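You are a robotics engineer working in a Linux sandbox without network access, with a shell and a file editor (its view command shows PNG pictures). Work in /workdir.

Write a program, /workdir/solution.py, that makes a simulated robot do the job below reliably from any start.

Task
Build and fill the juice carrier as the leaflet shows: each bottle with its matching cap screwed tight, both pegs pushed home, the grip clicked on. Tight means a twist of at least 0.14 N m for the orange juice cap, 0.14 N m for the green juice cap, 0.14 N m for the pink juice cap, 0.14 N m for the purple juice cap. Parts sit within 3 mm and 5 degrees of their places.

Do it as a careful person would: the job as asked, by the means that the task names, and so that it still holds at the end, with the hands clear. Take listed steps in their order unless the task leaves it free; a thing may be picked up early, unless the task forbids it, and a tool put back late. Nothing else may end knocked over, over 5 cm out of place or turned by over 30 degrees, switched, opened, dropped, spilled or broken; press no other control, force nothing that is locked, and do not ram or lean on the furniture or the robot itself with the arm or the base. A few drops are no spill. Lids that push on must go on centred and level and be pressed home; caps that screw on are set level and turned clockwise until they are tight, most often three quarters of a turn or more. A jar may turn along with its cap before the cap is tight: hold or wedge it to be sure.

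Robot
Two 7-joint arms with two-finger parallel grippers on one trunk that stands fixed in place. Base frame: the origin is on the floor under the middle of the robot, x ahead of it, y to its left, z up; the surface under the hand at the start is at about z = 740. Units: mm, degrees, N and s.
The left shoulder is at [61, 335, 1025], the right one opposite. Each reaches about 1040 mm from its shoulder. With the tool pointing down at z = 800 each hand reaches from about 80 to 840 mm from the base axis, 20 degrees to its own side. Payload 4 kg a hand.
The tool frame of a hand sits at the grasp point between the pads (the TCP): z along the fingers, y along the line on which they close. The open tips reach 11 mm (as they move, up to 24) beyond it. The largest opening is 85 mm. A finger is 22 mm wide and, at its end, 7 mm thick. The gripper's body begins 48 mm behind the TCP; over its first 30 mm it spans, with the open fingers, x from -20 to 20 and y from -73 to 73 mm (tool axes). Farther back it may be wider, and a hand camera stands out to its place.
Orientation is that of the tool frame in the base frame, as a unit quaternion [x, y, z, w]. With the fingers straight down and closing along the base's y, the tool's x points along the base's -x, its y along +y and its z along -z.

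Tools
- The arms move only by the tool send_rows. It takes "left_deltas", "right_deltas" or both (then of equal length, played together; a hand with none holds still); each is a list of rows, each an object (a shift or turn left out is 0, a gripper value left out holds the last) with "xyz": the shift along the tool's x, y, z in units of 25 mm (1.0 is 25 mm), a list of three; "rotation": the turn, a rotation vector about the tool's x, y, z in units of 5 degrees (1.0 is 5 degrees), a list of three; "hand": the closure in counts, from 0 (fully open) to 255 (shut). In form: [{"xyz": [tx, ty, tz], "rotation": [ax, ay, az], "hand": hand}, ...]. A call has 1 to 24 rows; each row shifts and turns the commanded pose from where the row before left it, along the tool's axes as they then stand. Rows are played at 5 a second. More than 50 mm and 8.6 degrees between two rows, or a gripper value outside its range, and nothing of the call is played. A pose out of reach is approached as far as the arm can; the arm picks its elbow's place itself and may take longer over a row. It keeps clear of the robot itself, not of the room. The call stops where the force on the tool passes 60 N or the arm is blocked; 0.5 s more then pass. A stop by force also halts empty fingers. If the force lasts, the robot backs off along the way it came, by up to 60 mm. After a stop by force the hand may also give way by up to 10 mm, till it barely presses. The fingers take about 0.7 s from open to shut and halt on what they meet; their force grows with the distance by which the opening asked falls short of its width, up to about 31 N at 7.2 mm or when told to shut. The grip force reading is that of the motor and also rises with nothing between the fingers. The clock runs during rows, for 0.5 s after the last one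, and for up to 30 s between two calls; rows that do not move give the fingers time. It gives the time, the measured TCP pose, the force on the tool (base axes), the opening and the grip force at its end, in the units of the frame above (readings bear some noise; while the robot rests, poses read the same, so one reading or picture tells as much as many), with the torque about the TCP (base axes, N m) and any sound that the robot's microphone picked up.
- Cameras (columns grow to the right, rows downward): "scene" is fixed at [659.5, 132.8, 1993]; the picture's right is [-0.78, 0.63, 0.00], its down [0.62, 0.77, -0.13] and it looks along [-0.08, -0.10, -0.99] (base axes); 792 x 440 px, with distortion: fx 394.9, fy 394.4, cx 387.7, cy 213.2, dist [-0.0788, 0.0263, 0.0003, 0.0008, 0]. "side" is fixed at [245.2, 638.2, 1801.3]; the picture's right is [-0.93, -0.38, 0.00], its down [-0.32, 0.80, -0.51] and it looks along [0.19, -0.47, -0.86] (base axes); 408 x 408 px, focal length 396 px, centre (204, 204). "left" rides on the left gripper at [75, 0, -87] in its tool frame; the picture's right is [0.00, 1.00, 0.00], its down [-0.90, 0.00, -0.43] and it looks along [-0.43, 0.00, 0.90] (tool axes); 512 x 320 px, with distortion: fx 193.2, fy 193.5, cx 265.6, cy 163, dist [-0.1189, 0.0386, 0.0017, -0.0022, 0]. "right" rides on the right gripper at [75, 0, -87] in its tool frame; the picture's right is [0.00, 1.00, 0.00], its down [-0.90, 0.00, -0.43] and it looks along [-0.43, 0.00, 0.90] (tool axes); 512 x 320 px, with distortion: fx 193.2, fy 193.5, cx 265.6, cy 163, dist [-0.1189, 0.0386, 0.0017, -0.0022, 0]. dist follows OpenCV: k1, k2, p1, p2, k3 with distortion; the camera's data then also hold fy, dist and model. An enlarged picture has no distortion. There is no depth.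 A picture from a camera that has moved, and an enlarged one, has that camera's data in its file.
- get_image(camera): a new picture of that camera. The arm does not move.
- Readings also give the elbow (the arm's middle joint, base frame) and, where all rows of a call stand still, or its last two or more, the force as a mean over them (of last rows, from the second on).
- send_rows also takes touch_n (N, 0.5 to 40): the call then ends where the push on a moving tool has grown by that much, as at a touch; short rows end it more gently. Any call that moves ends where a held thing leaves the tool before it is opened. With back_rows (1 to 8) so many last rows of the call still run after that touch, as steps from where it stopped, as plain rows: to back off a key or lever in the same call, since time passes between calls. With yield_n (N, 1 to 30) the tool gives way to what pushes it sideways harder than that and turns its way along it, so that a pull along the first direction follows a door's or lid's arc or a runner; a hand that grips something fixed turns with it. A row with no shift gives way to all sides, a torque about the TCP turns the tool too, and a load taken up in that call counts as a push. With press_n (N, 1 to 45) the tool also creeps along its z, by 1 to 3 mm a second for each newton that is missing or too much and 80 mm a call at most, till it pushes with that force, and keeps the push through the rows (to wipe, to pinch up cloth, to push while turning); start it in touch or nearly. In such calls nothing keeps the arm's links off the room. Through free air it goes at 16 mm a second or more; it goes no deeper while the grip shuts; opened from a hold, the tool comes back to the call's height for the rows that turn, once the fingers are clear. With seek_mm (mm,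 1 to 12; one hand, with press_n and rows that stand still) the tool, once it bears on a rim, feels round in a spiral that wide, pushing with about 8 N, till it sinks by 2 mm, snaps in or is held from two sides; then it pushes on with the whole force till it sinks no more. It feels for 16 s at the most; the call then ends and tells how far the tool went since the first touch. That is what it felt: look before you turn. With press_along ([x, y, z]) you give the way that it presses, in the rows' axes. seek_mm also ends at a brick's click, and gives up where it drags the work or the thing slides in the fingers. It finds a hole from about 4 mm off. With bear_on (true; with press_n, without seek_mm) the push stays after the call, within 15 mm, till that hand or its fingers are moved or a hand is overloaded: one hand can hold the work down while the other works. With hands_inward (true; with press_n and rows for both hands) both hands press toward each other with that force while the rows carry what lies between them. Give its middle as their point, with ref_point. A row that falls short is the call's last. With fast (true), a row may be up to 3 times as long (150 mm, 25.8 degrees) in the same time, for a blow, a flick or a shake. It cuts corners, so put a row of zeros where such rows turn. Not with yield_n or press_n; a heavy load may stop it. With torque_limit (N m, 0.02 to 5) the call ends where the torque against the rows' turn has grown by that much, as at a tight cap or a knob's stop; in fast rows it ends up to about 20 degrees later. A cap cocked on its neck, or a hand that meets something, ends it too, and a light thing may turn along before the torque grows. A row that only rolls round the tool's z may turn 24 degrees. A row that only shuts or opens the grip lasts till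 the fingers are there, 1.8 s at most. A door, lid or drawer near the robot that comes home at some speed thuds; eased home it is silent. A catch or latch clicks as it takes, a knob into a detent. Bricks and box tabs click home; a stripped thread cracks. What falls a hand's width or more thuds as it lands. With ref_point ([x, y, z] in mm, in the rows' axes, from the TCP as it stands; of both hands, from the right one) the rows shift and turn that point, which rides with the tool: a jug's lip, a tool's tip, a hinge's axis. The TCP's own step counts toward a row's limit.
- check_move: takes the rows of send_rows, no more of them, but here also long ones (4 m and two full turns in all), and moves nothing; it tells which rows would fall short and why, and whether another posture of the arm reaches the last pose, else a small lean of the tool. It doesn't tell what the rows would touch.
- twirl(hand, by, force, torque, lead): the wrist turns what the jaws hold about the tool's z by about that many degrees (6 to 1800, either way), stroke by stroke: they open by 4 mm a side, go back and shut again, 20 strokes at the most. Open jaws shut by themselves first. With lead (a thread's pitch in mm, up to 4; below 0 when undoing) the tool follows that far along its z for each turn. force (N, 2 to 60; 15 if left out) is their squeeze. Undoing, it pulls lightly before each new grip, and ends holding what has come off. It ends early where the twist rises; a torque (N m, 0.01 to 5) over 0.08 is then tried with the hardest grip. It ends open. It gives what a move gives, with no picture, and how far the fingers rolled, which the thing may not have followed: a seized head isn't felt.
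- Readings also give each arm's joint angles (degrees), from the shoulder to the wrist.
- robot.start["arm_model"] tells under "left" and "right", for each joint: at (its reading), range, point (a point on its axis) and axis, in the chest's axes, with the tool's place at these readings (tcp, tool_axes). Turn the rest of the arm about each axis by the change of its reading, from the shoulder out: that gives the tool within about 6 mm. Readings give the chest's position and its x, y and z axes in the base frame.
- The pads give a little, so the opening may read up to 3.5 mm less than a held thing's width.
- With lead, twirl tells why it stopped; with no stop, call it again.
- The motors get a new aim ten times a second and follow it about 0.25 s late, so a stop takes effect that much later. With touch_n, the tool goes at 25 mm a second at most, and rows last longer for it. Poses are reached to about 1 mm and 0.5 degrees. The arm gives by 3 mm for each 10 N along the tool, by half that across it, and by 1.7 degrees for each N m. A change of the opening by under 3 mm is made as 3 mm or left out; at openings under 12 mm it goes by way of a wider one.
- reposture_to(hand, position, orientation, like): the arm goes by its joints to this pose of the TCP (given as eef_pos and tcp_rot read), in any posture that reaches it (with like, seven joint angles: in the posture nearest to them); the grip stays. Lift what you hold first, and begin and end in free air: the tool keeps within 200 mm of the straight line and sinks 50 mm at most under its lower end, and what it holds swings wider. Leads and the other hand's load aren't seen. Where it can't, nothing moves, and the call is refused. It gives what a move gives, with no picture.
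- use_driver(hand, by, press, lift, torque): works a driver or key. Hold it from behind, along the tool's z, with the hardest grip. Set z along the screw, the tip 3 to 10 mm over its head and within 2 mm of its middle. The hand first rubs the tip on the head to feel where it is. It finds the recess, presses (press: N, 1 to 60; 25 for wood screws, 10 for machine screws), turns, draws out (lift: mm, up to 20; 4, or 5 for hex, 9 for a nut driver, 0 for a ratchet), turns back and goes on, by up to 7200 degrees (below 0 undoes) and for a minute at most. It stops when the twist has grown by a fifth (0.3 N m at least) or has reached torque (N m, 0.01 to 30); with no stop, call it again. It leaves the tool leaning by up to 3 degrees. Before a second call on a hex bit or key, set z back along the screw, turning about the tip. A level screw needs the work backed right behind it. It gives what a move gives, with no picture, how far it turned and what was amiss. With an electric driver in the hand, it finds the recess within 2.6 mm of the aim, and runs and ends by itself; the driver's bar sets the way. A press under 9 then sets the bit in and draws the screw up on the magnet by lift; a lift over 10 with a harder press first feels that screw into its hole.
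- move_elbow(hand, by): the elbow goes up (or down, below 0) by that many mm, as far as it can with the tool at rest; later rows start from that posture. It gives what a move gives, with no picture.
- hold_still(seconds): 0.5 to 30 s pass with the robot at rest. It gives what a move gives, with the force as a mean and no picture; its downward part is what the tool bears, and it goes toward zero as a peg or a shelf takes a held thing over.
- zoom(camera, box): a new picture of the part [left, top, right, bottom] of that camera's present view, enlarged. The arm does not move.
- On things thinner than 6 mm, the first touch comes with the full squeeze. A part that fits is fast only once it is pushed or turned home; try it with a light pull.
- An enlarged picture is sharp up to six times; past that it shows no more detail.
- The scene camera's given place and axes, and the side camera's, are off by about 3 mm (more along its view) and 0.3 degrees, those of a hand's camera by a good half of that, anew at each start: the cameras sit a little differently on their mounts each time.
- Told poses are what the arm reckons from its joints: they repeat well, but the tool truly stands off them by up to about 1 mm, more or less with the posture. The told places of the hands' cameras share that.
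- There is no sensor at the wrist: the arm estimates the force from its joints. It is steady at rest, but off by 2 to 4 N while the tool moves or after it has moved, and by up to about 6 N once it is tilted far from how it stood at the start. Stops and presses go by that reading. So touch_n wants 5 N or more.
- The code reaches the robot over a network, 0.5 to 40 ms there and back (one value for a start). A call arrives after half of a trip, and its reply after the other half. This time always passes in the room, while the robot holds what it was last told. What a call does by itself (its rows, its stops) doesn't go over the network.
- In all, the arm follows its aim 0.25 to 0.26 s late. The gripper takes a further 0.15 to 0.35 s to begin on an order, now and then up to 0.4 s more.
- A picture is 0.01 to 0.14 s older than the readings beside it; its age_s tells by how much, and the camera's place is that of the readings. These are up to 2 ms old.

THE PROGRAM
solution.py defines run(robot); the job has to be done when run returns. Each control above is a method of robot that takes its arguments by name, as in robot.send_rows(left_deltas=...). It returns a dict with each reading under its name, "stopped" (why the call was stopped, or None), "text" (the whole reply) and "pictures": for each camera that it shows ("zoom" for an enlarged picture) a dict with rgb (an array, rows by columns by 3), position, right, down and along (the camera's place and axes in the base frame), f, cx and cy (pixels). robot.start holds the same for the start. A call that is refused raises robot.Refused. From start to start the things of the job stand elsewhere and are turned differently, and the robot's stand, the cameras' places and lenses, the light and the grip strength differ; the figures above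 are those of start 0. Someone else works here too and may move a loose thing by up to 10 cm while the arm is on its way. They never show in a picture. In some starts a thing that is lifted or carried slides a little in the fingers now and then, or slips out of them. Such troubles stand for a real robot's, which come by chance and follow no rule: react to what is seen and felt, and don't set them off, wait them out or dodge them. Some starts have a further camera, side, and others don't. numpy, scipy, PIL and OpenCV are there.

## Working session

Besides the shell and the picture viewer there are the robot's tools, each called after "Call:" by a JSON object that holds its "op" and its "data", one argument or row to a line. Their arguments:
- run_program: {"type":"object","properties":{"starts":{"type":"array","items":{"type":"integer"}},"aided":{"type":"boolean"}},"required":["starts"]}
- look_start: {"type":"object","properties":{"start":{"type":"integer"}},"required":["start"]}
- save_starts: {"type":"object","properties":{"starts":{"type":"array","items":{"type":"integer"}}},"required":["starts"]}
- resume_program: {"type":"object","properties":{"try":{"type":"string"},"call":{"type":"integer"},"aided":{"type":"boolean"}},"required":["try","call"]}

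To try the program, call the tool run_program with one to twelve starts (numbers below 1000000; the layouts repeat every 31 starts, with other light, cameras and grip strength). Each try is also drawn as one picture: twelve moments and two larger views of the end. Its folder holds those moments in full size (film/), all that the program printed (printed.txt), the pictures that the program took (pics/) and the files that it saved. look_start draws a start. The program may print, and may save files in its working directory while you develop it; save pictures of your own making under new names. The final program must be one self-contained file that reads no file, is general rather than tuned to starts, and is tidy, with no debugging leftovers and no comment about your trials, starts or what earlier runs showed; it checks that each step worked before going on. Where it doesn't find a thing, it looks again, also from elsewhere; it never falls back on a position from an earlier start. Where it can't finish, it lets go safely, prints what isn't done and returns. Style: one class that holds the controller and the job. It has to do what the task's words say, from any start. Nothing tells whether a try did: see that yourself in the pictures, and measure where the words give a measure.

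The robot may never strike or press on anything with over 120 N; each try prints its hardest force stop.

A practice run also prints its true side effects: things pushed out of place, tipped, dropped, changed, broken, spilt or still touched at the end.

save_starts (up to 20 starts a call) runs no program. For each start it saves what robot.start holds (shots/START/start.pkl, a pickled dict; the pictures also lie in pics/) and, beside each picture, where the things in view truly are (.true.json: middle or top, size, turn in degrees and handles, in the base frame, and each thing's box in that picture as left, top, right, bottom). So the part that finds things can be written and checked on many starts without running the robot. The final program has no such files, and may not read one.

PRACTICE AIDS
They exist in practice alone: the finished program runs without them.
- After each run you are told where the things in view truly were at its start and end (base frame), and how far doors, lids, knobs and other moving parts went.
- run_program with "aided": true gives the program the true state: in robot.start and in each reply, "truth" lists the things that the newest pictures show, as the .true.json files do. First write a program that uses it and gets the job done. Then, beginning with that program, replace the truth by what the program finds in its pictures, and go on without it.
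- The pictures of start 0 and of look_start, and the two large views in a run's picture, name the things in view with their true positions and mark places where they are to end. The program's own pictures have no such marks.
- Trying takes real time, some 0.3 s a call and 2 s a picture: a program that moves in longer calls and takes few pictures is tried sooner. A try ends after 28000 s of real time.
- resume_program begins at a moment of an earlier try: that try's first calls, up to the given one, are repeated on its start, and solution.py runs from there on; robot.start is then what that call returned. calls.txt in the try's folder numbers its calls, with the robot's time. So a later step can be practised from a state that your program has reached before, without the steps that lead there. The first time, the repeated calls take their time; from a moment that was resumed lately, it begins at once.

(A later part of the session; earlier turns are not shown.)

Call:
{"op": "run_program", "data": {
  "starts": [50003,51151,52299,53447,54595,55743,56891,58039,59187,60335,61483,62631],
  "aided": false
}}

```text
start 50003: the program ran to its end; ended at 1626 s after 785 calls; force stops 0; side effects: none; picture: runs/050_start50003/film.png
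truly, at the start (base frame, mm): carrier base middle [422.0, -170.0, 779.0], turned -35.0 degrees; plain slat middle [633.0, 298.0, 767.0], turned -101.0 degrees; green slat middle [598.0, 304.0, 767.0], turned -101.0 degrees; plain slat middle [702.0, 284.0, 767.0], turned -101.0 degrees; green slat middle [667.0, 291.0, 767.0], turned -101.0 degrees; cross divider middle [736.0, 278.0, 782.0], turned -101.0 degrees; handle board middle [775.0, 270.0, 844.0], turned -101.0 degrees; locking peg middle [556.0, 567.0, 748.0], turned 132.0 degrees; locking peg middle [511.0, 270.0, 748.0], turned -5.0 degrees; mango juice bottle middle [533.0, 94.0, 799.0], turned -21.0 degrees; lime juice bottle middle [693.0, 60.0, 799.0], turned -17.0 degrees; guava juice bottle middle [769.0, -467.0, 799.0], turned 80.0 degrees; grape juice bottle middle [690.0, -120.0, 799.0], turned 160.0 degrees; orange juice cap middle [571.0, -277.0, 747.0], turned -49.0 degrees; green juice cap middle [694.0, -192.0, 747.0], turned 100.0 degrees; pink juice cap middle [697.0, -333.0, 747.0], turned 83.0 degrees
truly, at the end (base frame, mm): carrier base middle [445.0, 4.0, 779.0], turned 99.0 degrees; plain slat middle [507.0, 14.0, 767.0], turned -81.0 degrees; green slat middle [506.0, 14.0, 797.0], turned -81.0 degrees; plain slat middle [383.0, -6.0, 767.0], turned -81.0 degrees; green slat middle [383.0, -6.0, 797.0], turned -81.0 degrees; cross divider middle [445.0, 4.0, 782.0], turned -171.0 degrees; handle board middle [445.0, 4.0, 844.0], turned -81.0 degrees; locking peg middle [433.0, 73.0, 800.0], turned 99.0 degrees; locking peg middle [455.0, -65.0, 800.0], turned -82.0 degrees; mango juice bottle middle [407.0, 31.0, 811.0], turned -82.0 degrees; lime juice bottle middle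 [418.0, -32.0, 811.0], turned 8.0 degrees; guava juice bottle middle [482.0, -22.0, 811.0], turned 98.0 degrees; grape juice bottle middle [472.0, 42.0, 811.0], turned -172.0 degrees; orange juice cap middle [407.0, 31.0, 865.0], turned -161.0 degrees; green juice cap middle [418.0, -32.0, 865.0], turned 78.0 degrees; pink juice cap middle [482.0, -22.0, 865.0], turned 180.0 degrees
orange bottle: the orange bottle slipped out of the fingers
orange bottle: the orange bottle slipped out of the fingers
The carrier is built and filled.

start 51151: the program ran to its end; ended at 1557 s after 732 calls; force stops 0; side effects: none; picture: runs/050_start51151/film.png
truly, at the start (base frame, mm): carrier base middle [597.0, 28.0, 779.0], turned 74.0 degrees; plain slat middle [644.0, 234.0, 767.0], turned -89.0 degrees; green slat middle [609.0, 234.0, 767.0], turned -89.0 degrees; plain slat middle [714.0, 235.0, 767.0], turned -89.0 degrees; green slat middle [679.0, 234.0, 767.0], turned -89.0 degrees; cross divider middle [749.0, 235.0, 782.0], turned -89.0 degrees; handle board middle [789.0, 235.0, 844.0], turned -89.0 degrees; locking peg middle [419.0, 110.0, 748.0], turned -38.0 degrees; locking peg middle [637.0, 333.0, 748.0], turned 8.0 degrees; mango juice bottle middle [723.0, -161.0, 799.0], turned -4.0 degrees; lime juice bottle middle [616.0, -385.0, 799.0], turned -167.0 degrees; guava juice bottle middle [545.0, -147.0, 799.0], turned -101.0 degrees; grape juice bottle middle [762.0, -29.0, 799.0], turned 178.0 degrees; orange juice cap middle [642.0, -294.0, 747.0], turned -58.0 degrees; green juice cap middle [804.0, -162.0, 747.0], turned 47.0 degrees; pink juice cap middle [636.0, -207.0, 747.0], turned 29.0 degrees
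truly, at the end (base frame, mm): carrier base middle [446.0, -18.0, 779.0], turned 88.0 degrees; plain slat middle [383.0, -16.0, 767.0], turned -92.0 degrees; green slat middle [383.0, -16.0, 797.0], turned -92.0 degrees; plain slat middle [509.0, -20.0, 767.0], turned -92.0 degrees; green slat middle [509.0, -20.0, 797.0], turned -92.0 degrees; cross divider middle [446.0, -18.0, 782.0], turned -2.0 degrees; handle board middle [446.0, -18.0, 844.0], turned -92.0 degrees; locking peg middle [443.0, -88.0, 800.0], turned -92.0 degrees; locking peg middle [449.0, 52.0, 800.0], turned 89.0 degrees; mango juice bottle middle [479.0, -51.0, 811.0], turned 86.0 degrees; lime juice bottle middle [480.0, 13.0, 811.0], turned -93.0 degrees; guava juice bottle middle [413.0, 15.0, 811.0], turned -93.0 degrees; grape juice bottle middle [412.0, -48.0, 811.0], turned 177.0 degrees; orange juice cap middle [479.0, -51.0, 865.0], turned -63.0 degrees; green juice cap middle [480.0, 13.0, 865.0], turned 104.0 degrees; pink juice cap middle [413.0, 15.0, 865.0], turned -35.0 degrees
peg 1: the fingers missed the peg 1
The carrier is built and filled.

start 52299: the program ran to its end; ended at 1460 s after 697 calls; force stops 0; side effects: none; picture: runs/050_start52299/film.png
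truly, at the start (base frame, mm): carrier base middle [709.0, 112.0, 779.0], turned -81.0 degrees; plain slat middle [560.0, 326.0, 767.0], turned -83.0 degrees; green slat middle [526.0, 322.0, 767.0], turned -83.0 degrees; plain slat middle [630.0, 334.0, 767.0], turned -83.0 degrees; green slat middle [595.0, 330.0, 767.0], turned -83.0 degrees; cross divider middle [665.0, 338.0, 782.0], turned -83.0 degrees; handle board middle [704.0, 342.0, 844.0], turned -83.0 degrees; locking peg middle [567.0, 226.0, 748.0], turned -170.0 degrees; locking peg middle [777.0, 474.0, 748.0], turned 18.0 degrees; mango juice bottle middle [704.0, -121.0, 799.0], turned 63.0 degrees; lime juice bottle middle [571.0, 70.0, 799.0], turned 169.0 degrees; guava juice bottle middle [636.0, -19.0, 799.0], turned 112.0 degrees; grape juice bottle middle [678.0, -371.0, 799.0], turned 155.0 degrees; orange juice cap middle [663.0, -219.0, 747.0], turned 41.0 degrees; green juice cap middle [587.0, -372.0, 747.0], turned -125.0 degrees; pink juice cap middle [392.0, -131.0, 747.0], turned -127.0 degrees
truly, at the end (base frame, mm): carrier base middle [405.0, 2.0, 779.0], turned -93.0 degrees; plain slat middle [342.0, 5.0, 767.0], turned -93.0 degrees; green slat middle [342.0, 5.0, 797.0], turned -93.0 degrees; plain slat middle [467.0, -2.0, 767.0], turned -93.0 degrees; green slat middle [467.0, -2.0, 797.0], turned -93.0 degrees; cross divider middle [405.0, 2.0, 782.0], turned -3.0 degrees; handle board middle [405.0, 2.0, 844.0], turned -93.0 degrees; locking peg middle [401.0, -69.0, 799.0], turned -93.0 degrees; locking peg middle [409.0, 72.0, 800.0], turned 87.0 degrees; mango juice bottle middle [438.0, -31.0, 811.0], turned 85.0 degrees; lime juice bottle middle [440.0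, 32.0, 811.0], turned 175.0 degrees; guava juice bottle middle [373.0, 35.0, 811.0], turned 175.0 degrees; grape juice bottle middle [370.0, -28.0, 811.0], turned 175.0 degrees; orange juice cap middle [438.0, -31.0, 865.0], turned -23.0 degrees; green juice cap middle [440.0, 32.0, 865.0], turned 169.0 degrees; pink juice cap middle [373.0, 35.0, 865.0], turned -132.0 degrees
The carrier is built and filled.

start 53447: the program ran to its end; ended at 1632 s after 767 calls; force stops 0; side effects: none; picture: runs/050_start53447/film.png
truly, at the start (base frame, mm): carrier base middle [641.0, 122.0, 779.0], turned 173.0 degrees; plain slat middle [626.0, 298.0, 767.0], turned -82.0 degrees; green slat middle [591.0, 293.0, 767.0], turned -82.0 degrees; plain slat middle [695.0, 308.0, 767.0], turned -82.0 degrees; green slat middle [660.0, 303.0, 767.0], turned -82.0 degrees; cross divider middle [730.0, 313.0, 782.0], turned -82.0 degrees; handle board middle [769.0, 318.0, 844.0], turned -82.0 degrees; locking peg middle [539.0, 465.0, 748.0], turned 62.0 degrees; locking peg middle [616.0, 415.0, 748.0], turned -18.0 degrees; mango juice bottle middle [558.0, -50.0, 799.0], turned 87.0 degrees; lime juice bottle middle [778.0, 120.0, 799.0], turned -115.0 degrees; guava juice bottle middle [623.0, -233.0, 799.0], turned -162.0 degrees; grape juice bottle middle [555.0, -134.0, 799.0], turned 77.0 degrees; orange juice cap middle [736.0, -71.0, 747.0], turned -88.0 degrees; green juice cap middle [418.0, -36.0, 747.0], turned 56.0 degrees; pink juice cap middle [725.0, -280.0, 747.0], turned -73.0 degrees
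truly, at the end (base frame, mm): carrier base middle [553.0, 16.0, 779.0], turned -82.0 degrees; plain slat middle [615.0, 24.0, 767.0], turned -82.0 degrees; green slat middle [615.0, 25.0, 797.0], turned -82.0 degrees; plain slat middle [491.0, 7.0, 767.0], turned 98.0 degrees; green slat middle [491.0, 7.0, 797.0], turned -82.0 degrees; cross divider middle [553.0, 16.0, 782.0], turned 8.0 degrees; handle board middle [553.0, 16.0, 844.0], turned -82.0 degrees; locking peg middle [543.0, 86.0, 800.0], turned 99.0 degrees; locking peg middle [563.0, -54.0, 800.0], turned -83.0 degrees; mango juice bottle middle [517.0, 43.0, 811.0], turned 98.0 degrees; lime juice bottle middle [526.0, -20.0, 811.0], turned -174.0 degrees; guava juice bottle middle [591.0, -10.0, 811.0], turned -84.0 degrees; grape juice bottle middle [582.0, 53.0, 811.0], turned 97.0 degrees; orange juice cap middle [517.0, 43.0, 865.0], turned -139.0 degrees; green juice cap middle [526.0, -20.0, 865.0], turned 92.0 degrees; pink juice cap middle [591.0, -10.0, 865.0], turned 112.0 degrees
plain slat 2: the plain slat 2 slipped out of the fingers
pink cap: the pink cap slipped out of the fingers
The carrier is built and filled.

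start 54595: the program ran to its end; ended at 1496 s after 732 calls; force stops 0; side effects: none; picture: runs/050_start54595/film.png
truly, at the start (base frame, mm): carrier base middle [621.0, 45.0, 779.0], turned -133.0 degrees; plain slat middle [512.0, 263.0, 767.0], turned -96.0 degrees; green slat middle [478.0, 267.0, 767.0], turned -96.0 degrees; plain slat middle [582.0, 256.0, 767.0], turned -96.0 degrees; green slat middle [547.0, 260.0, 767.0], turned -96.0 degrees; cross divider middle [617.0, 253.0, 782.0], turned -96.0 degrees; handle board middle [657.0, 248.0, 844.0], turned -96.0 degrees; locking peg middle [812.0, 329.0, 748.0], turned -2.0 degrees; locking peg middle [527.0, 434.0, 748.0], turned 2.0 degrees; mango juice bottle middle [591.0, -102.0, 799.0], turned -87.0 degrees; lime juice bottle middle [387.0, -142.0, 799.0], turned 122.0 degrees; guava juice bottle middle [783.0, 76.0, 799.0], turned 172.0 degrees; grape juice bottle middle [589.0, -396.0, 799.0], turned 117.0 degrees; orange juice cap middle [762.0, -395.0, 747.0], turned -52.0 degrees; green juice cap middle [663.0, -169.0, 747.0], turned 28.0 degrees; pink juice cap middle [555.0, -212.0, 747.0], turned 103.0 degrees
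truly, at the end (base frame, mm): carrier base middle [422.0, 22.0, 779.0], turned -85.0 degrees; plain slat middle [359.0, 17.0, 767.0], turned -85.0 degrees; green slat middle [359.0, 17.0, 797.0], turned -85.0 degrees; plain slat middle [484.0, 26.0, 767.0], turned -85.0 degrees; green slat middle [484.0, 27.0, 797.0], turned -85.0 degrees; cross divider middle [422.0, 21.0, 782.0], turned 5.0 degrees; handle board middle [422.0, 21.0, 844.0], turned -85.0 degrees; locking peg middle [428.0, -48.0, 799.0], turned -86.0 degrees; locking peg middle [416.0, 92.0, 799.0], turned 95.0 degrees; mango juice bottle middle [459.0, -7.0, 811.0], turned 3.0 degrees; lime juice bottle middle [453.0, 56.0, 811.0], turned -176.0 degrees; guava juice bottle middle [385.0, 51.0, 811.0], turned 93.0 degrees; grape juice bottle middle [392.0, -13.0, 811.0], turned -177.0 degrees; orange juice cap middle [459.0, -7.0, 865.0], turned -170.0 degrees; green juice cap middle [453.0, 56.0, 865.0], turned -89.0 degrees; pink juice cap middle [385.0, 51.0, 865.0], turned 16.0 degrees
placing the base: the fingers missed the base
The carrier is built and filled.

start 55743: the program ran to its end; ended at 1545 s after 746 calls; force stops 0; side effects: none; picture: runs/050_start55743/film.png
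truly, at the start (base frame, mm): carrier base middle [501.0, -41.0, 779.0], turned 159.0 degrees; plain slat middle [474.0, 150.0, 767.0], turned -79.0 degrees; green slat middle [440.0, 143.0, 767.0], turned -79.0 degrees; plain slat middle [543.0, 164.0, 767.0], turned -79.0 degrees; green slat middle [508.0, 157.0, 767.0], turned -79.0 degrees; cross divider middle [577.0, 170.0, 782.0], turned -79.0 degrees; handle board middle [616.0, 178.0, 844.0], turned -79.0 degrees; locking peg middle [950.0, 104.0, 748.0], turned 117.0 degrees; locking peg middle [467.0, 387.0, 748.0], turned -143.0 degrees; mango juice bottle middle [747.0, 16.0, 799.0], turned -136.0 degrees; lime juice bottle middle [703.0, -139.0, 799.0], turned -31.0 degrees; guava juice bottle middle [430.0, -208.0, 799.0], turned -136.0 degrees; grape juice bottle middle [572.0, -205.0, 799.0], turned -117.0 degrees; orange juice cap middle [646.0, -244.0, 747.0], turned -27.0 degrees; green juice cap middle [438.0, -340.0, 747.0], turned -110.0 degrees; pink juice cap middle [661.0, -469.0, 747.0], turned 122.0 degrees
truly, at the end (base frame, mm): carrier base middle [461.0, -33.0, 779.0], turned -90.0 degrees; plain slat middle [524.0, -33.0, 767.0], turned -90.0 degrees; green slat middle [524.0, -33.0, 797.0], turned -90.0 degrees; plain slat middle [399.0, -34.0, 767.0], turned -90.0 degrees; green slat middle [399.0, -34.0, 797.0], turned -90.0 degrees; cross divider middle [461.0, -33.0, 782.0], turned -179.0 degrees; handle board middle [461.0, -33.0, 844.0], turned -90.0 degrees; locking peg middle [461.0, -104.0, 800.0], turned -90.0 degrees; locking peg middle [461.0, 37.0, 800.0], turned 91.0 degrees; mango juice bottle middle [429.0, -1.0, 811.0], turned 180.0 degrees; lime juice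 bottle middle [429.0, -65.0, 811.0], turned -1.0 degrees; guava juice bottle middle [496.0, -65.0, 811.0], turned -90.0 degrees; grape juice bottle middle [494.0, -2.0, 811.0], turned -91.0 degrees; orange juice cap middle [429.0, -1.0, 865.0], turned 64.0 degrees; green juice cap middle [429.0, -65.0, 865.0], turned -141.0 degrees; pink juice cap middle [496.0, -65.0, 865.0], turned 91.0 degrees
purple bottle: the purple bottle slipped out of the fingers
The carrier is built and filled.

start 56891: the program ran to its end; ended at 1557 s after 757 calls; force stops 0; side effects: none; picture: runs/050_start56891/film.png
truly, at the start (base frame, mm): carrier base middle [518.0, -21.0, 779.0], turned -121.0 degrees; plain slat middle [588.0, 221.0, 767.0], turned -120.0 degrees; green slat middle [557.0, 239.0, 767.0], turned -120.0 degrees; plain slat middle [648.0, 186.0, 767.0], turned -120.0 degrees; green slat middle [618.0, 204.0, 767.0], turned -120.0 degrees; cross divider middle [679.0, 169.0, 782.0], turned -120.0 degrees; handle board middle [713.0, 149.0, 844.0], turned -120.0 degrees; locking peg middle [865.0, 305.0, 748.0], turned -74.0 degrees; locking peg middle [758.0, 391.0, 748.0], turned -158.0 degrees; mango juice bottle middle [709.0, 10.0, 799.0], turned 35.0 degrees; lime juice bottle middle [699.0, -143.0, 799.0], turned 48.0 degrees; guava juice bottle middle [427.0, -188.0, 799.0], turned -56.0 degrees; grape juice bottle middle [571.0, -362.0, 799.0], turned -7.0 degrees; orange juice cap middle [783.0, -334.0, 747.0], turned 58.0 degrees; green juice cap middle [821.0, -409.0, 747.0], turned -172.0 degrees; pink juice cap middle [762.0, -265.0, 747.0], turned 173.0 degrees
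truly, at the end (base frame, mm): carrier base middle [446.0, 1.0, 779.0], turned -81.0 degrees; plain slat middle [384.0, -9.0, 767.0], turned 99.0 degrees; green slat middle [385.0, -9.0, 797.0], turned 99.0 degrees; plain slat middle [508.0, 11.0, 767.0], turned 99.0 degrees; green slat middle [508.0, 11.0, 797.0], turned 99.0 degrees; cross divider middle [447.0, 1.0, 782.0], turned -171.0 degrees; handle board middle [446.0, 1.0, 844.0], turned -81.0 degrees; locking peg middle [457.0, -69.0, 800.0], turned -82.0 degrees; locking peg middle [435.0, 71.0, 800.0], turned 99.0 degrees; mango juice bottle middle [485.0, -24.0, 811.0], turned 98.0 degrees; lime juice bottle middle [476.0, 38.0, 811.0], turned 99.0 degrees; guava juice bottle middle [408.0, 26.0, 811.0], turned 8.0 degrees; grape juice bottle middle [418.0, -36.0, 811.0], turned 98.0 degrees; orange juice cap middle [485.0, -24.0, 865.0], turned 8.0 degrees; green juice cap middle [476.0, 38.0, 865.0], turned 135.0 degrees; pink juice cap middle [408.0, 26.0, 865.0], turned 113.0 degrees
placing the base: the base slipped out of the fingers
The carrier is built and filled.

start 58039: the program ran to its end; ended at 1459 s after 732 calls; force stops 0; side effects: none; picture: runs/050_start58039/film.png
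truly, at the start (base frame, mm): carrier base middle [690.0, 71.0, 779.0], turned 93.0 degrees; plain slat middle [628.0, 249.0, 767.0], turned -77.0 degrees; green slat middle [594.0, 241.0, 767.0], turned -77.0 degrees; plain slat middle [696.0, 265.0, 767.0], turned -77.0 degrees; green slat middle [662.0, 257.0, 767.0], turned -77.0 degrees; cross divider middle [730.0, 273.0, 782.0], turned -77.0 degrees; handle board middle [769.0, 282.0, 844.0], turned -77.0 degrees; locking peg middle [618.0, 409.0, 748.0], turned 111.0 degrees; locking peg middle [713.0, 428.0, 748.0], turned -94.0 degrees; mango juice bottle middle [761.0, -165.0, 799.0], turned -12.0 degrees; lime juice bottle middle [414.0, -248.0, 799.0], turned 23.0 degrees; guava juice bottle middle [743.0, -82.0, 799.0], turned -79.0 degrees; grape juice bottle middle [535.0, -199.0, 799.0], turned -3.0 degrees; orange juice cap middle [442.0, -467.0, 747.0], turned 179.0 degrees; green juice cap middle [440.0, 38.0, 747.0], turned -64.0 degrees; pink juice cap middle [657.0, -106.0, 747.0], turned 19.0 degrees
truly, at the end (base frame, mm): carrier base middle [451.0, -1.0, 779.0], turned 94.0 degrees; plain slat middle [389.0, -5.0, 767.0], turned -86.0 degrees; green slat middle [389.0, -4.0, 797.0], turned -86.0 degrees; plain slat middle [514.0, 3.0, 767.0], turned -86.0 degrees; green slat middle [514.0, 3.0, 797.0], turned -87.0 degrees; cross divider middle [452.0, -1.0, 782.0], turned 4.0 degrees; handle board middle [451.0, -1.0, 844.0], turned -86.0 degrees; locking peg middle [447.0, 70.0, 800.0], turned 95.0 degrees; locking peg middle [456.0, -71.0, 800.0], turned -87.0 degrees; mango juice bottle middle [488.0, -29.0, 811.0], turned 2.0 degrees; lime juice bottle middle [483.0, 32.0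, 811.0], turned 92.0 degrees; guava juice bottle middle [416.0, 30.0, 811.0], turned 2.0 degrees; grape juice bottle middle [421.0, -35.0, 811.0], turned 2.0 degrees; orange juice cap middle [488.0, -29.0, 865.0], turned -179.0 degrees; green juice cap middle [483.0, 32.0, 865.0], turned -60.0 degrees; pink juice cap middle [416.0, 30.0, 865.0], turned -69.0 degrees
The carrier is built and filled.

start 59187: the program ran to its end; ended at 1654 s after 806 calls; force stops 0; side effects: none; picture: runs/050_start59187/film.png
truly, at the start (base frame, mm): carrier base middle [509.0, -55.0, 779.0], turned 8.0 degrees; plain slat middle [592.0, 173.0, 767.0], turned -83.0 degrees; green slat middle [557.0, 169.0, 767.0], turned -83.0 degrees; plain slat middle [661.0, 183.0, 767.0], turned -83.0 degrees; green slat middle [626.0, 178.0, 767.0], turned -83.0 degrees; cross divider middle [696.0, 187.0, 782.0], turned -83.0 degrees; handle board middle [735.0, 192.0, 844.0], turned -83.0 degrees; locking peg middle [586.0, 338.0, 748.0], turned -10.0 degrees; locking peg middle [672.0, 299.0, 748.0], turned 112.0 degrees; mango juice bottle middle [647.0, -37.0, 799.0], turned -155.0 degrees; lime juice bottle middle [477.0, -401.0, 799.0], turned -109.0 degrees; guava juice bottle middle [729.0, -478.0, 799.0], turned 46.0 degrees; grape juice bottle middle [683.0, -300.0, 799.0], turned -74.0 degrees; orange juice cap middle [684.0, -367.0, 747.0], turned 98.0 degrees; green juice cap middle [474.0, -227.0, 747.0], turned -125.0 degrees; pink juice cap middle [448.0, -565.0, 747.0], turned -55.0 degrees
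truly, at the end (base frame, mm): carrier base middle [441.0, -13.0, 779.0], turned 97.0 degrees; plain slat middle [379.0, -21.0, 767.0], turned -83.0 degrees; green slat middle [379.0, -21.0, 797.0], turned -83.0 degrees; plain slat middle [503.0, -5.0, 767.0], turned -83.0 degrees; green slat middle [503.0, -5.0, 797.0], turned -83.0 degrees; cross divider middle [441.0, -13.0, 782.0], turned 7.0 degrees; handle board middle [441.0, -13.0, 844.0], turned -83.0 degrees; locking peg middle [433.0, 57.0, 800.0], turned 97.0 degrees; locking peg middle [450.0, -83.0, 800.0], turned -83.0 degrees; mango juice bottle middle [479.0, -40.0, 811.0], turned -84.0 degrees; lime juice bottle middle [471.0, 22.0, 811.0], turned 6.0 degrees; guava juice bottle middle [404.0, 14.0, 811.0], turned -173.0 degrees; grape juice bottle middle [413.0, -49.0, 811.0], turned 7.0 degrees; orange juice cap middle [479.0, -40.0, 865.0], turned 104.0 degrees; green juice cap middle [471.0, 22.0, 865.0], turned -85.0 degrees; pink juice cap middle [404.0, 14.0, 865.0], turned 41.0 degrees
green cap: the green cap slipped out of the fingers
peg 1: the peg 1 slipped out of the fingers
The carrier is built and filled.

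start 60335: the program ran to its end; ended at 1596 s after 751 calls; force stops 0; side effects: none; picture: runs/050_start60335/film.png
truly, at the start (base frame, mm): carrier base middle [604.0, 98.0, 779.0], turned -96.0 degrees; plain slat middle [621.0, 309.0, 767.0], turned -98.0 degrees; green slat middle [586.0, 314.0, 767.0], turned -98.0 degrees; plain slat middle [690.0, 300.0, 767.0], turned -98.0 degrees; green slat middle [655.0, 305.0, 767.0], turned -98.0 degrees; cross divider middle [725.0, 295.0, 782.0], turned -98.0 degrees; handle board middle [764.0, 289.0, 844.0], turned -98.0 degrees; locking peg middle [485.0, 297.0, 748.0], turned 10.0 degrees; locking peg middle [658.0, 424.0, 748.0], turned 59.0 degrees; mango juice bottle middle [388.0, 21.0, 799.0], turned 154.0 degrees; lime juice bottle middle [802.0, -319.0, 799.0], turned 176.0 degrees; guava juice bottle middle [723.0, -81.0, 799.0], turned 91.0 degrees; grape juice bottle middle [588.0, -134.0, 799.0], turned 148.0 degrees; orange juice cap middle [632.0, -36.0, 747.0], turned 62.0 degrees; green juice cap middle [659.0, -259.0, 747.0], turned -48.0 degrees; pink juice cap middle [480.0, 10.0, 747.0], turned -77.0 degrees
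truly, at the end (base frame, mm): carrier base middle [443.0, 1.0, 779.0], turned -90.0 degrees; plain slat middle [381.0, 1.0, 767.0], turned -90.0 degrees; green slat middle [381.0, 2.0, 797.0], turned -90.0 degrees; plain slat middle [506.0, 1.0, 767.0], turned -90.0 degrees; green slat middle [506.0, 1.0, 797.0], turned -90.0 degrees; cross divider middle [443.0, 1.0, 782.0], turned 180.0 degrees; handle board middle [443.0, 1.0, 844.0], turned -90.0 degrees; locking peg middle [443.0, -69.0, 800.0], turned -91.0 degrees; locking peg middle [444.0, 72.0, 800.0], turned 90.0 degrees; mango juice bottle middle [478.0, -30.0, 811.0], turned 179.0 degrees; lime juice bottle middle [476.0, 34.0, 811.0], turned -92.0 degrees; guava juice bottle middle [412.0, 33.0, 811.0], turned 179.0 degrees; grape juice bottle middle [411.0, -30.0, 811.0], turned 178.0 degrees; orange juice cap middle [478.0, -30.0, 865.0], turned 9.0 degrees; green juice cap middle [476.0, 34.0, 865.0], turned -78.0 degrees; pink juice cap middle [412.0, 33.0, 865.0], turned -50.0 degrees
grip: the grip slipped out of the fingers
The carrier is built and filled.

start 61483: the program ran to its end; ended at 1531 s after 726 calls; force stops 0; side effects: none; picture: runs/050_start61483/film.png
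truly, at the start (base frame, mm): carrier base middle [757.0, -130.0, 779.0], turned 157.0 degrees; plain slat middle [612.0, 120.0, 767.0], turned -93.0 degrees; green slat middle [577.0, 122.0, 767.0], turned -93.0 degrees; plain slat middle [682.0, 117.0, 767.0], turned -93.0 degrees; green slat middle [647.0, 119.0, 767.0], turned -93.0 degrees; cross divider middle [717.0, 115.0, 782.0], turned -93.0 degrees; handle board middle [757.0, 113.0, 844.0], turned -93.0 degrees; locking peg middle [634.0, 219.0, 748.0], turned 162.0 degrees; locking peg middle [760.0, 395.0, 748.0], turned 131.0 degrees; mango juice bottle middle [458.0, -14.0, 799.0], turned 175.0 degrees; lime juice bottle middle [591.0, -312.0, 799.0], turned -85.0 degrees; guava juice bottle middle [603.0, -594.0, 799.0], turned 29.0 degrees; grape juice bottle middle [597.0, -205.0, 799.0], turned 133.0 degrees; orange juice cap middle [663.0, -480.0, 747.0], turned 47.0 degrees; green juice cap middle [755.0, -402.0, 747.0], turned -101.0 degrees; pink juice cap middle [687.0, -296.0, 747.0], turned 63.0 degrees
truly, at the end (base frame, mm): carrier base middle [448.0, 8.0, 779.0], turned 89.0 degrees; plain slat middle [385.0, 10.0, 767.0], turned -91.0 degrees; green slat middle [386.0, 9.0, 797.0], turned -91.0 degrees; plain slat middle [511.0, 7.0, 767.0], turned -91.0 degrees; green slat middle [511.0, 7.0, 797.0], turned -91.0 degrees; cross divider middle [448.0, 8.0, 782.0], turned -1.0 degrees; handle board middle [448.0, 9.0, 844.0], turned -91.0 degrees; locking peg middle [446.0, -62.0, 800.0], turned -91.0 degrees; locking peg middle [449.0, 79.0, 800.0], turned 90.0 degrees; mango juice bottle middle [482.0, -25.0, 811.0], turned -92.0 degrees; lime juice bottle middle [482.0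, 40.0, 811.0], turned -2.0 degrees; guava juice bottle middle [415.0, 41.0, 811.0], turned 88.0 degrees; grape juice bottle middle [413.0, -23.0, 811.0], turned 178.0 degrees; orange juice cap middle [482.0, -25.0, 865.0], turned 14.0 degrees; green juice cap middle [482.0, 40.0, 865.0], turned -135.0 degrees; pink juice cap middle [415.0, 41.0, 865.0], turned -90.0 degrees
The carrier is built and filled.

start 62631: the program ran to its end; ended at 1492 s after 733 calls; force stops 0; side effects: none; picture: runs/050_start62631/film.png
truly, at the start (base frame, mm): carrier base middle [697.0, 38.0, 779.0], turned -156.0 degrees; plain slat middle [671.0, 229.0, 767.0], turned -85.0 degrees; green slat middle [636.0, 226.0, 767.0], turned -85.0 degrees; plain slat middle [741.0, 235.0, 767.0], turned -85.0 degrees; green slat middle [706.0, 232.0, 767.0], turned -85.0 degrees; cross divider middle [776.0, 238.0, 782.0], turned -85.0 degrees; handle board middle [816.0, 242.0, 844.0], turned -85.0 degrees; locking peg middle [491.0, 160.0, 748.0], turned 175.0 degrees; locking peg middle [480.0, 326.0, 748.0], turned 49.0 degrees; mango juice bottle middle [554.0, 30.0, 799.0], turned -90.0 degrees; lime juice bottle middle [691.0, -400.0, 799.0], turned 67.0 degrees; guava juice bottle middle [788.0, -115.0, 799.0], turned -52.0 degrees; grape juice bottle middle [499.0, -85.0, 799.0], turned -18.0 degrees; orange juice cap middle [582.0, -151.0, 747.0], turned 60.0 degrees; green juice cap middle [577.0, -293.0, 747.0], turned 56.0 degrees; pink juice cap middle [685.0, -182.0, 747.0], turned 142.0 degrees
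truly, at the end (base frame, mm): carrier base middle [406.0, 44.0, 779.0], turned -94.0 degrees; plain slat middle [343.0, 48.0, 767.0], turned -94.0 degrees; green slat middle [344.0, 48.0, 797.0], turned -94.0 degrees; plain slat middle [469.0, 40.0, 767.0], turned -94.0 degrees; green slat middle [469.0, 40.0, 797.0], turned -94.0 degrees; cross divider middle [406.0, 44.0, 782.0], turned -4.0 degrees; handle board middle [406.0, 44.0, 844.0], turned -94.0 degrees; locking peg middle [401.0, -26.0, 799.0], turned -94.0 degrees; locking peg middle [411.0, 114.0, 800.0], turned 86.0 degrees; mango juice bottle middle [438.0, 10.0, 811.0], turned -5.0 degrees; lime juice bottle middle [440.0, 74.0, 811.0], turned 85.0 degrees; guava juice bottle middle [375.0, 78.0, 811.0], turned -5.0 degrees; grape juice bottle middle [371.0, 14.0, 811.0], turned -6.0 degrees; orange juice cap middle [438.0, 10.0, 865.0], turned -66.0 degrees; green juice cap middle [440.0, 74.0, 865.0], turned -9.0 degrees; pink juice cap middle [375.0, 78.0, 865.0], turned 136.0 degrees
The carrier is built and filled.
```

```bash
cd /workdir && cat verify.py && ls runs | grep ^050 && ls runs/050_start50003 && md5sum solution.py && cp solution.py tmp/solution_run050.py
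```

```text
"""verify.py runs...: the leaflet, last close-ups and the last frame of each try"""
import sys,glob,json,numpy as np,cv2
rows=[]
def fitto(im,w,h):
    s=min(w/im.shape[1],h/im.shape[0]); im=cv2.resize(im,None,fx=s,fy=s,interpolation=cv2.INTER_CUBIC if s>1 else cv2.INTER_AREA)
    o=np.zeros((h,w,3),np.uint8); o[:im.shape[0],:im.shape[1]]=im[:h,:w]; return o
def proj(d,P):
    v=P-np.array(d['position']); z=v@np.array(d['along'])
    return np.stack([d['cx']+d['f']*(v@np.array(d['right']))/z,d['cy']+d['f']*(v@np.array(d['down']))/z],-1).astype(np.float32)
for run in sys.argv[1:]:
    fs=sorted(glob.glob(f'runs/{run}/pics/*zoom.json'),key=lambda f:int(f.split('/')[-1].split('_')[0])); ds=[json.load(open(f)) for f in fs]
    hand=[f for f,d in zip(fs,ds) if d['position'][2]<1400]
    scene=[(f,d) for f,d in zip(fs,ds) if d['position'][2]>1400]
    x,y=np.meshgrid(np.arange(1100,740,-1.),np.arange(400,-400,-1.),indexing='ij'); P=np.dstack([x,y,np.full_like(x,790)])
    top=np.zeros(x.shape+(3,),np.uint8)
    first=[(f,d) for f,d in scene if f<hand[0]][:14]
    for f,d in first:
        im=cv2.imread(f[:-4]+'png'); uv=proj(d,P); ok=(uv>0).all(2)&(uv<np.array(im.shape[1::-1])-1).all(2)
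        top[ok]=cv2.remap(im,uv[...,0],uv[...,1],cv2.INTER_CUBIC)[ok]
    ims=[fitto(top,530,240)]+[fitto(cv2.imread(f[:-4]+'png'),380,240) for f in (hand[-2],hand[-1])]
    row=np.hstack(ims); cv2.putText(row,run,(4,16),0,0.6,(0,255,255),2); rows.append(row)
cv2.imwrite('tmp/verify.png',np.vstack(rows))
050_start50003
050_start51151
050_start52299
050_start53447
050_start54595
050_start55743
050_start56891
050_start58039
050_start59187
050_start60335
050_start61483
050_start62631
calls.txt
film
film.png
pics
printed.txt
solution.py
f1b23eddda621a437e31e408a0dcd551  solution.py
```

```bash
cd /workdir && r=($(ls runs | grep ^050)); for k in 0 1 2; do python3 verify.py ${r[@]:$((4*k)):4} && cp tmp/verify.png tmp/verify$k.png; done; df -h . | tail -1
```

```text
/dev/vda        252G   13G   69G  16% /
```

View /workdir/tmp/verify0.png

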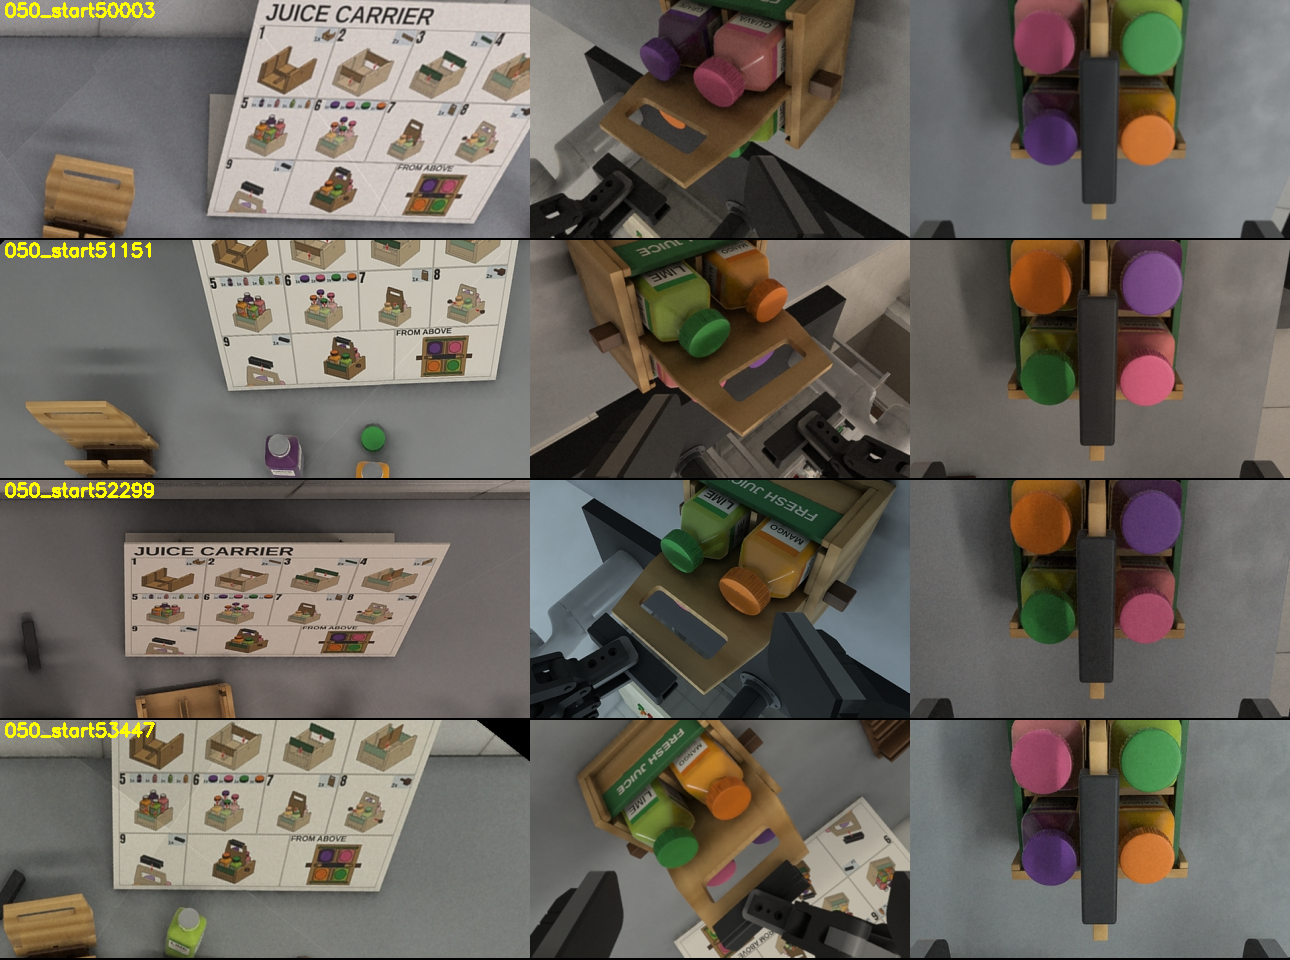

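View /workdir/tmp/verify1.png

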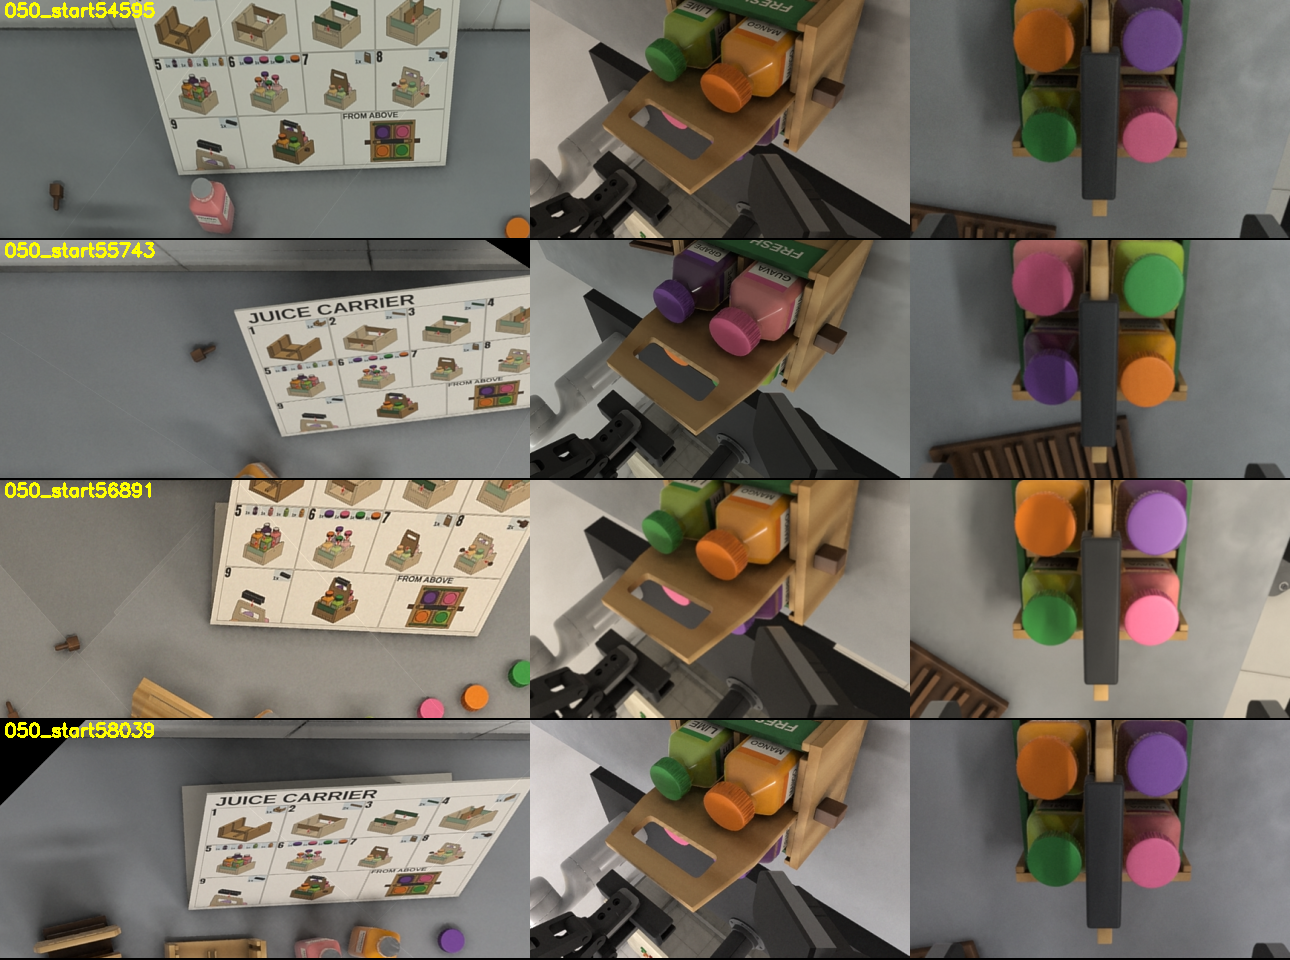

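View /workdir/tmp/verify2.png

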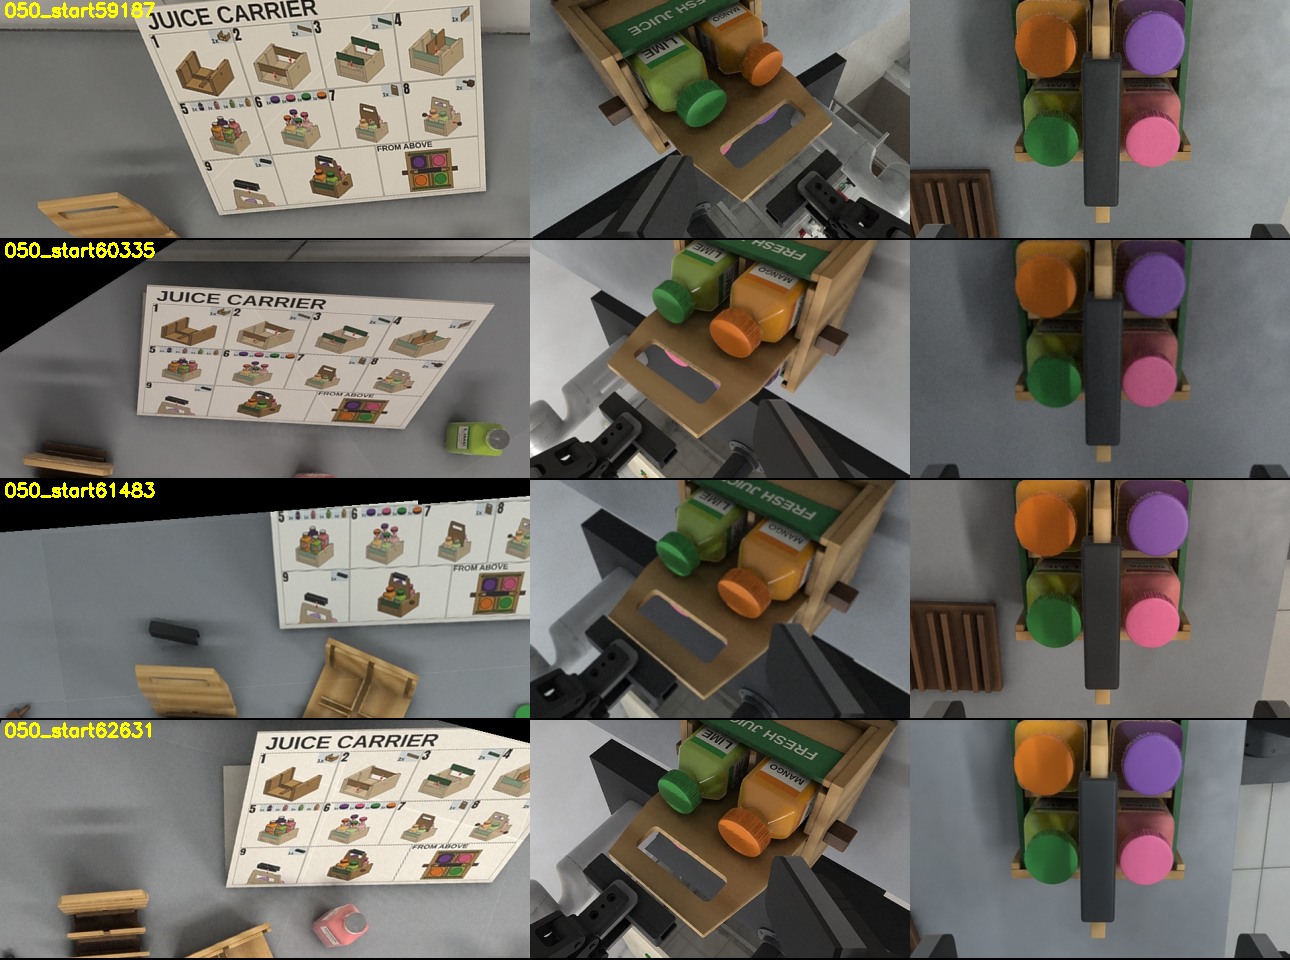

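```bash
cd /workdir && grep -n "TIGHT" solution.py | head; grep -n -A4 twirl runs/050_start50003/calls.txt | cut -c1-260 | head -24; for r in runs/050_*; do echo $r $(grep -c twirl $r/calls.txt) $(cmp $r/solution.py solution.py && echo same); done
```

```text
697:TIGHT = 0.2                    # N m: the twist asked for, with a margin
1979:        reply = self.twirl(hand, by=900, torque=TIGHT, lead=3.3)
1987:            if twist - reply[f"{hand}_moment"][2] > TIGHT:
454:454 907.0 s twirl
455-455 908.3 s send_rows
456-456 910.4 s send_rows
457-457 911.5 s send_rows
458-458 913.0 s send_rows
--
491:491 1003.7 s twirl
492-492 1005.5 s send_rows
493-493 1007.6 s send_rows
494-494 1008.7 s send_rows
495-495 1010.0 s send_rows
--
527:527 1108.7 s twirl
528-528 1110.1 s send_rows
529-529 1112.2 s send_rows
530-530 1113.3 s send_rows
531-531 1114.4 s send_rows
--
563:563 1214.4 s twirl
564-564 1216.0 s send_rows
565-565 1218.1 s send_rows
566-566 1219.2 s send_rows
567-567 1220.8 s send_rows
runs/050_start50003 4 same
runs/050_start51151 4 same
runs/050_start52299 4 same
runs/050_start53447 4 same
runs/050_start54595 4 same
runs/050_start55743 4 same
runs/050_start56891 4 same
runs/050_start58039 4 same
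runs/050_start59187 4 same
runs/050_start60335 4 same
runs/050_start61483 4 same
runs/050_start62631 4 same
```

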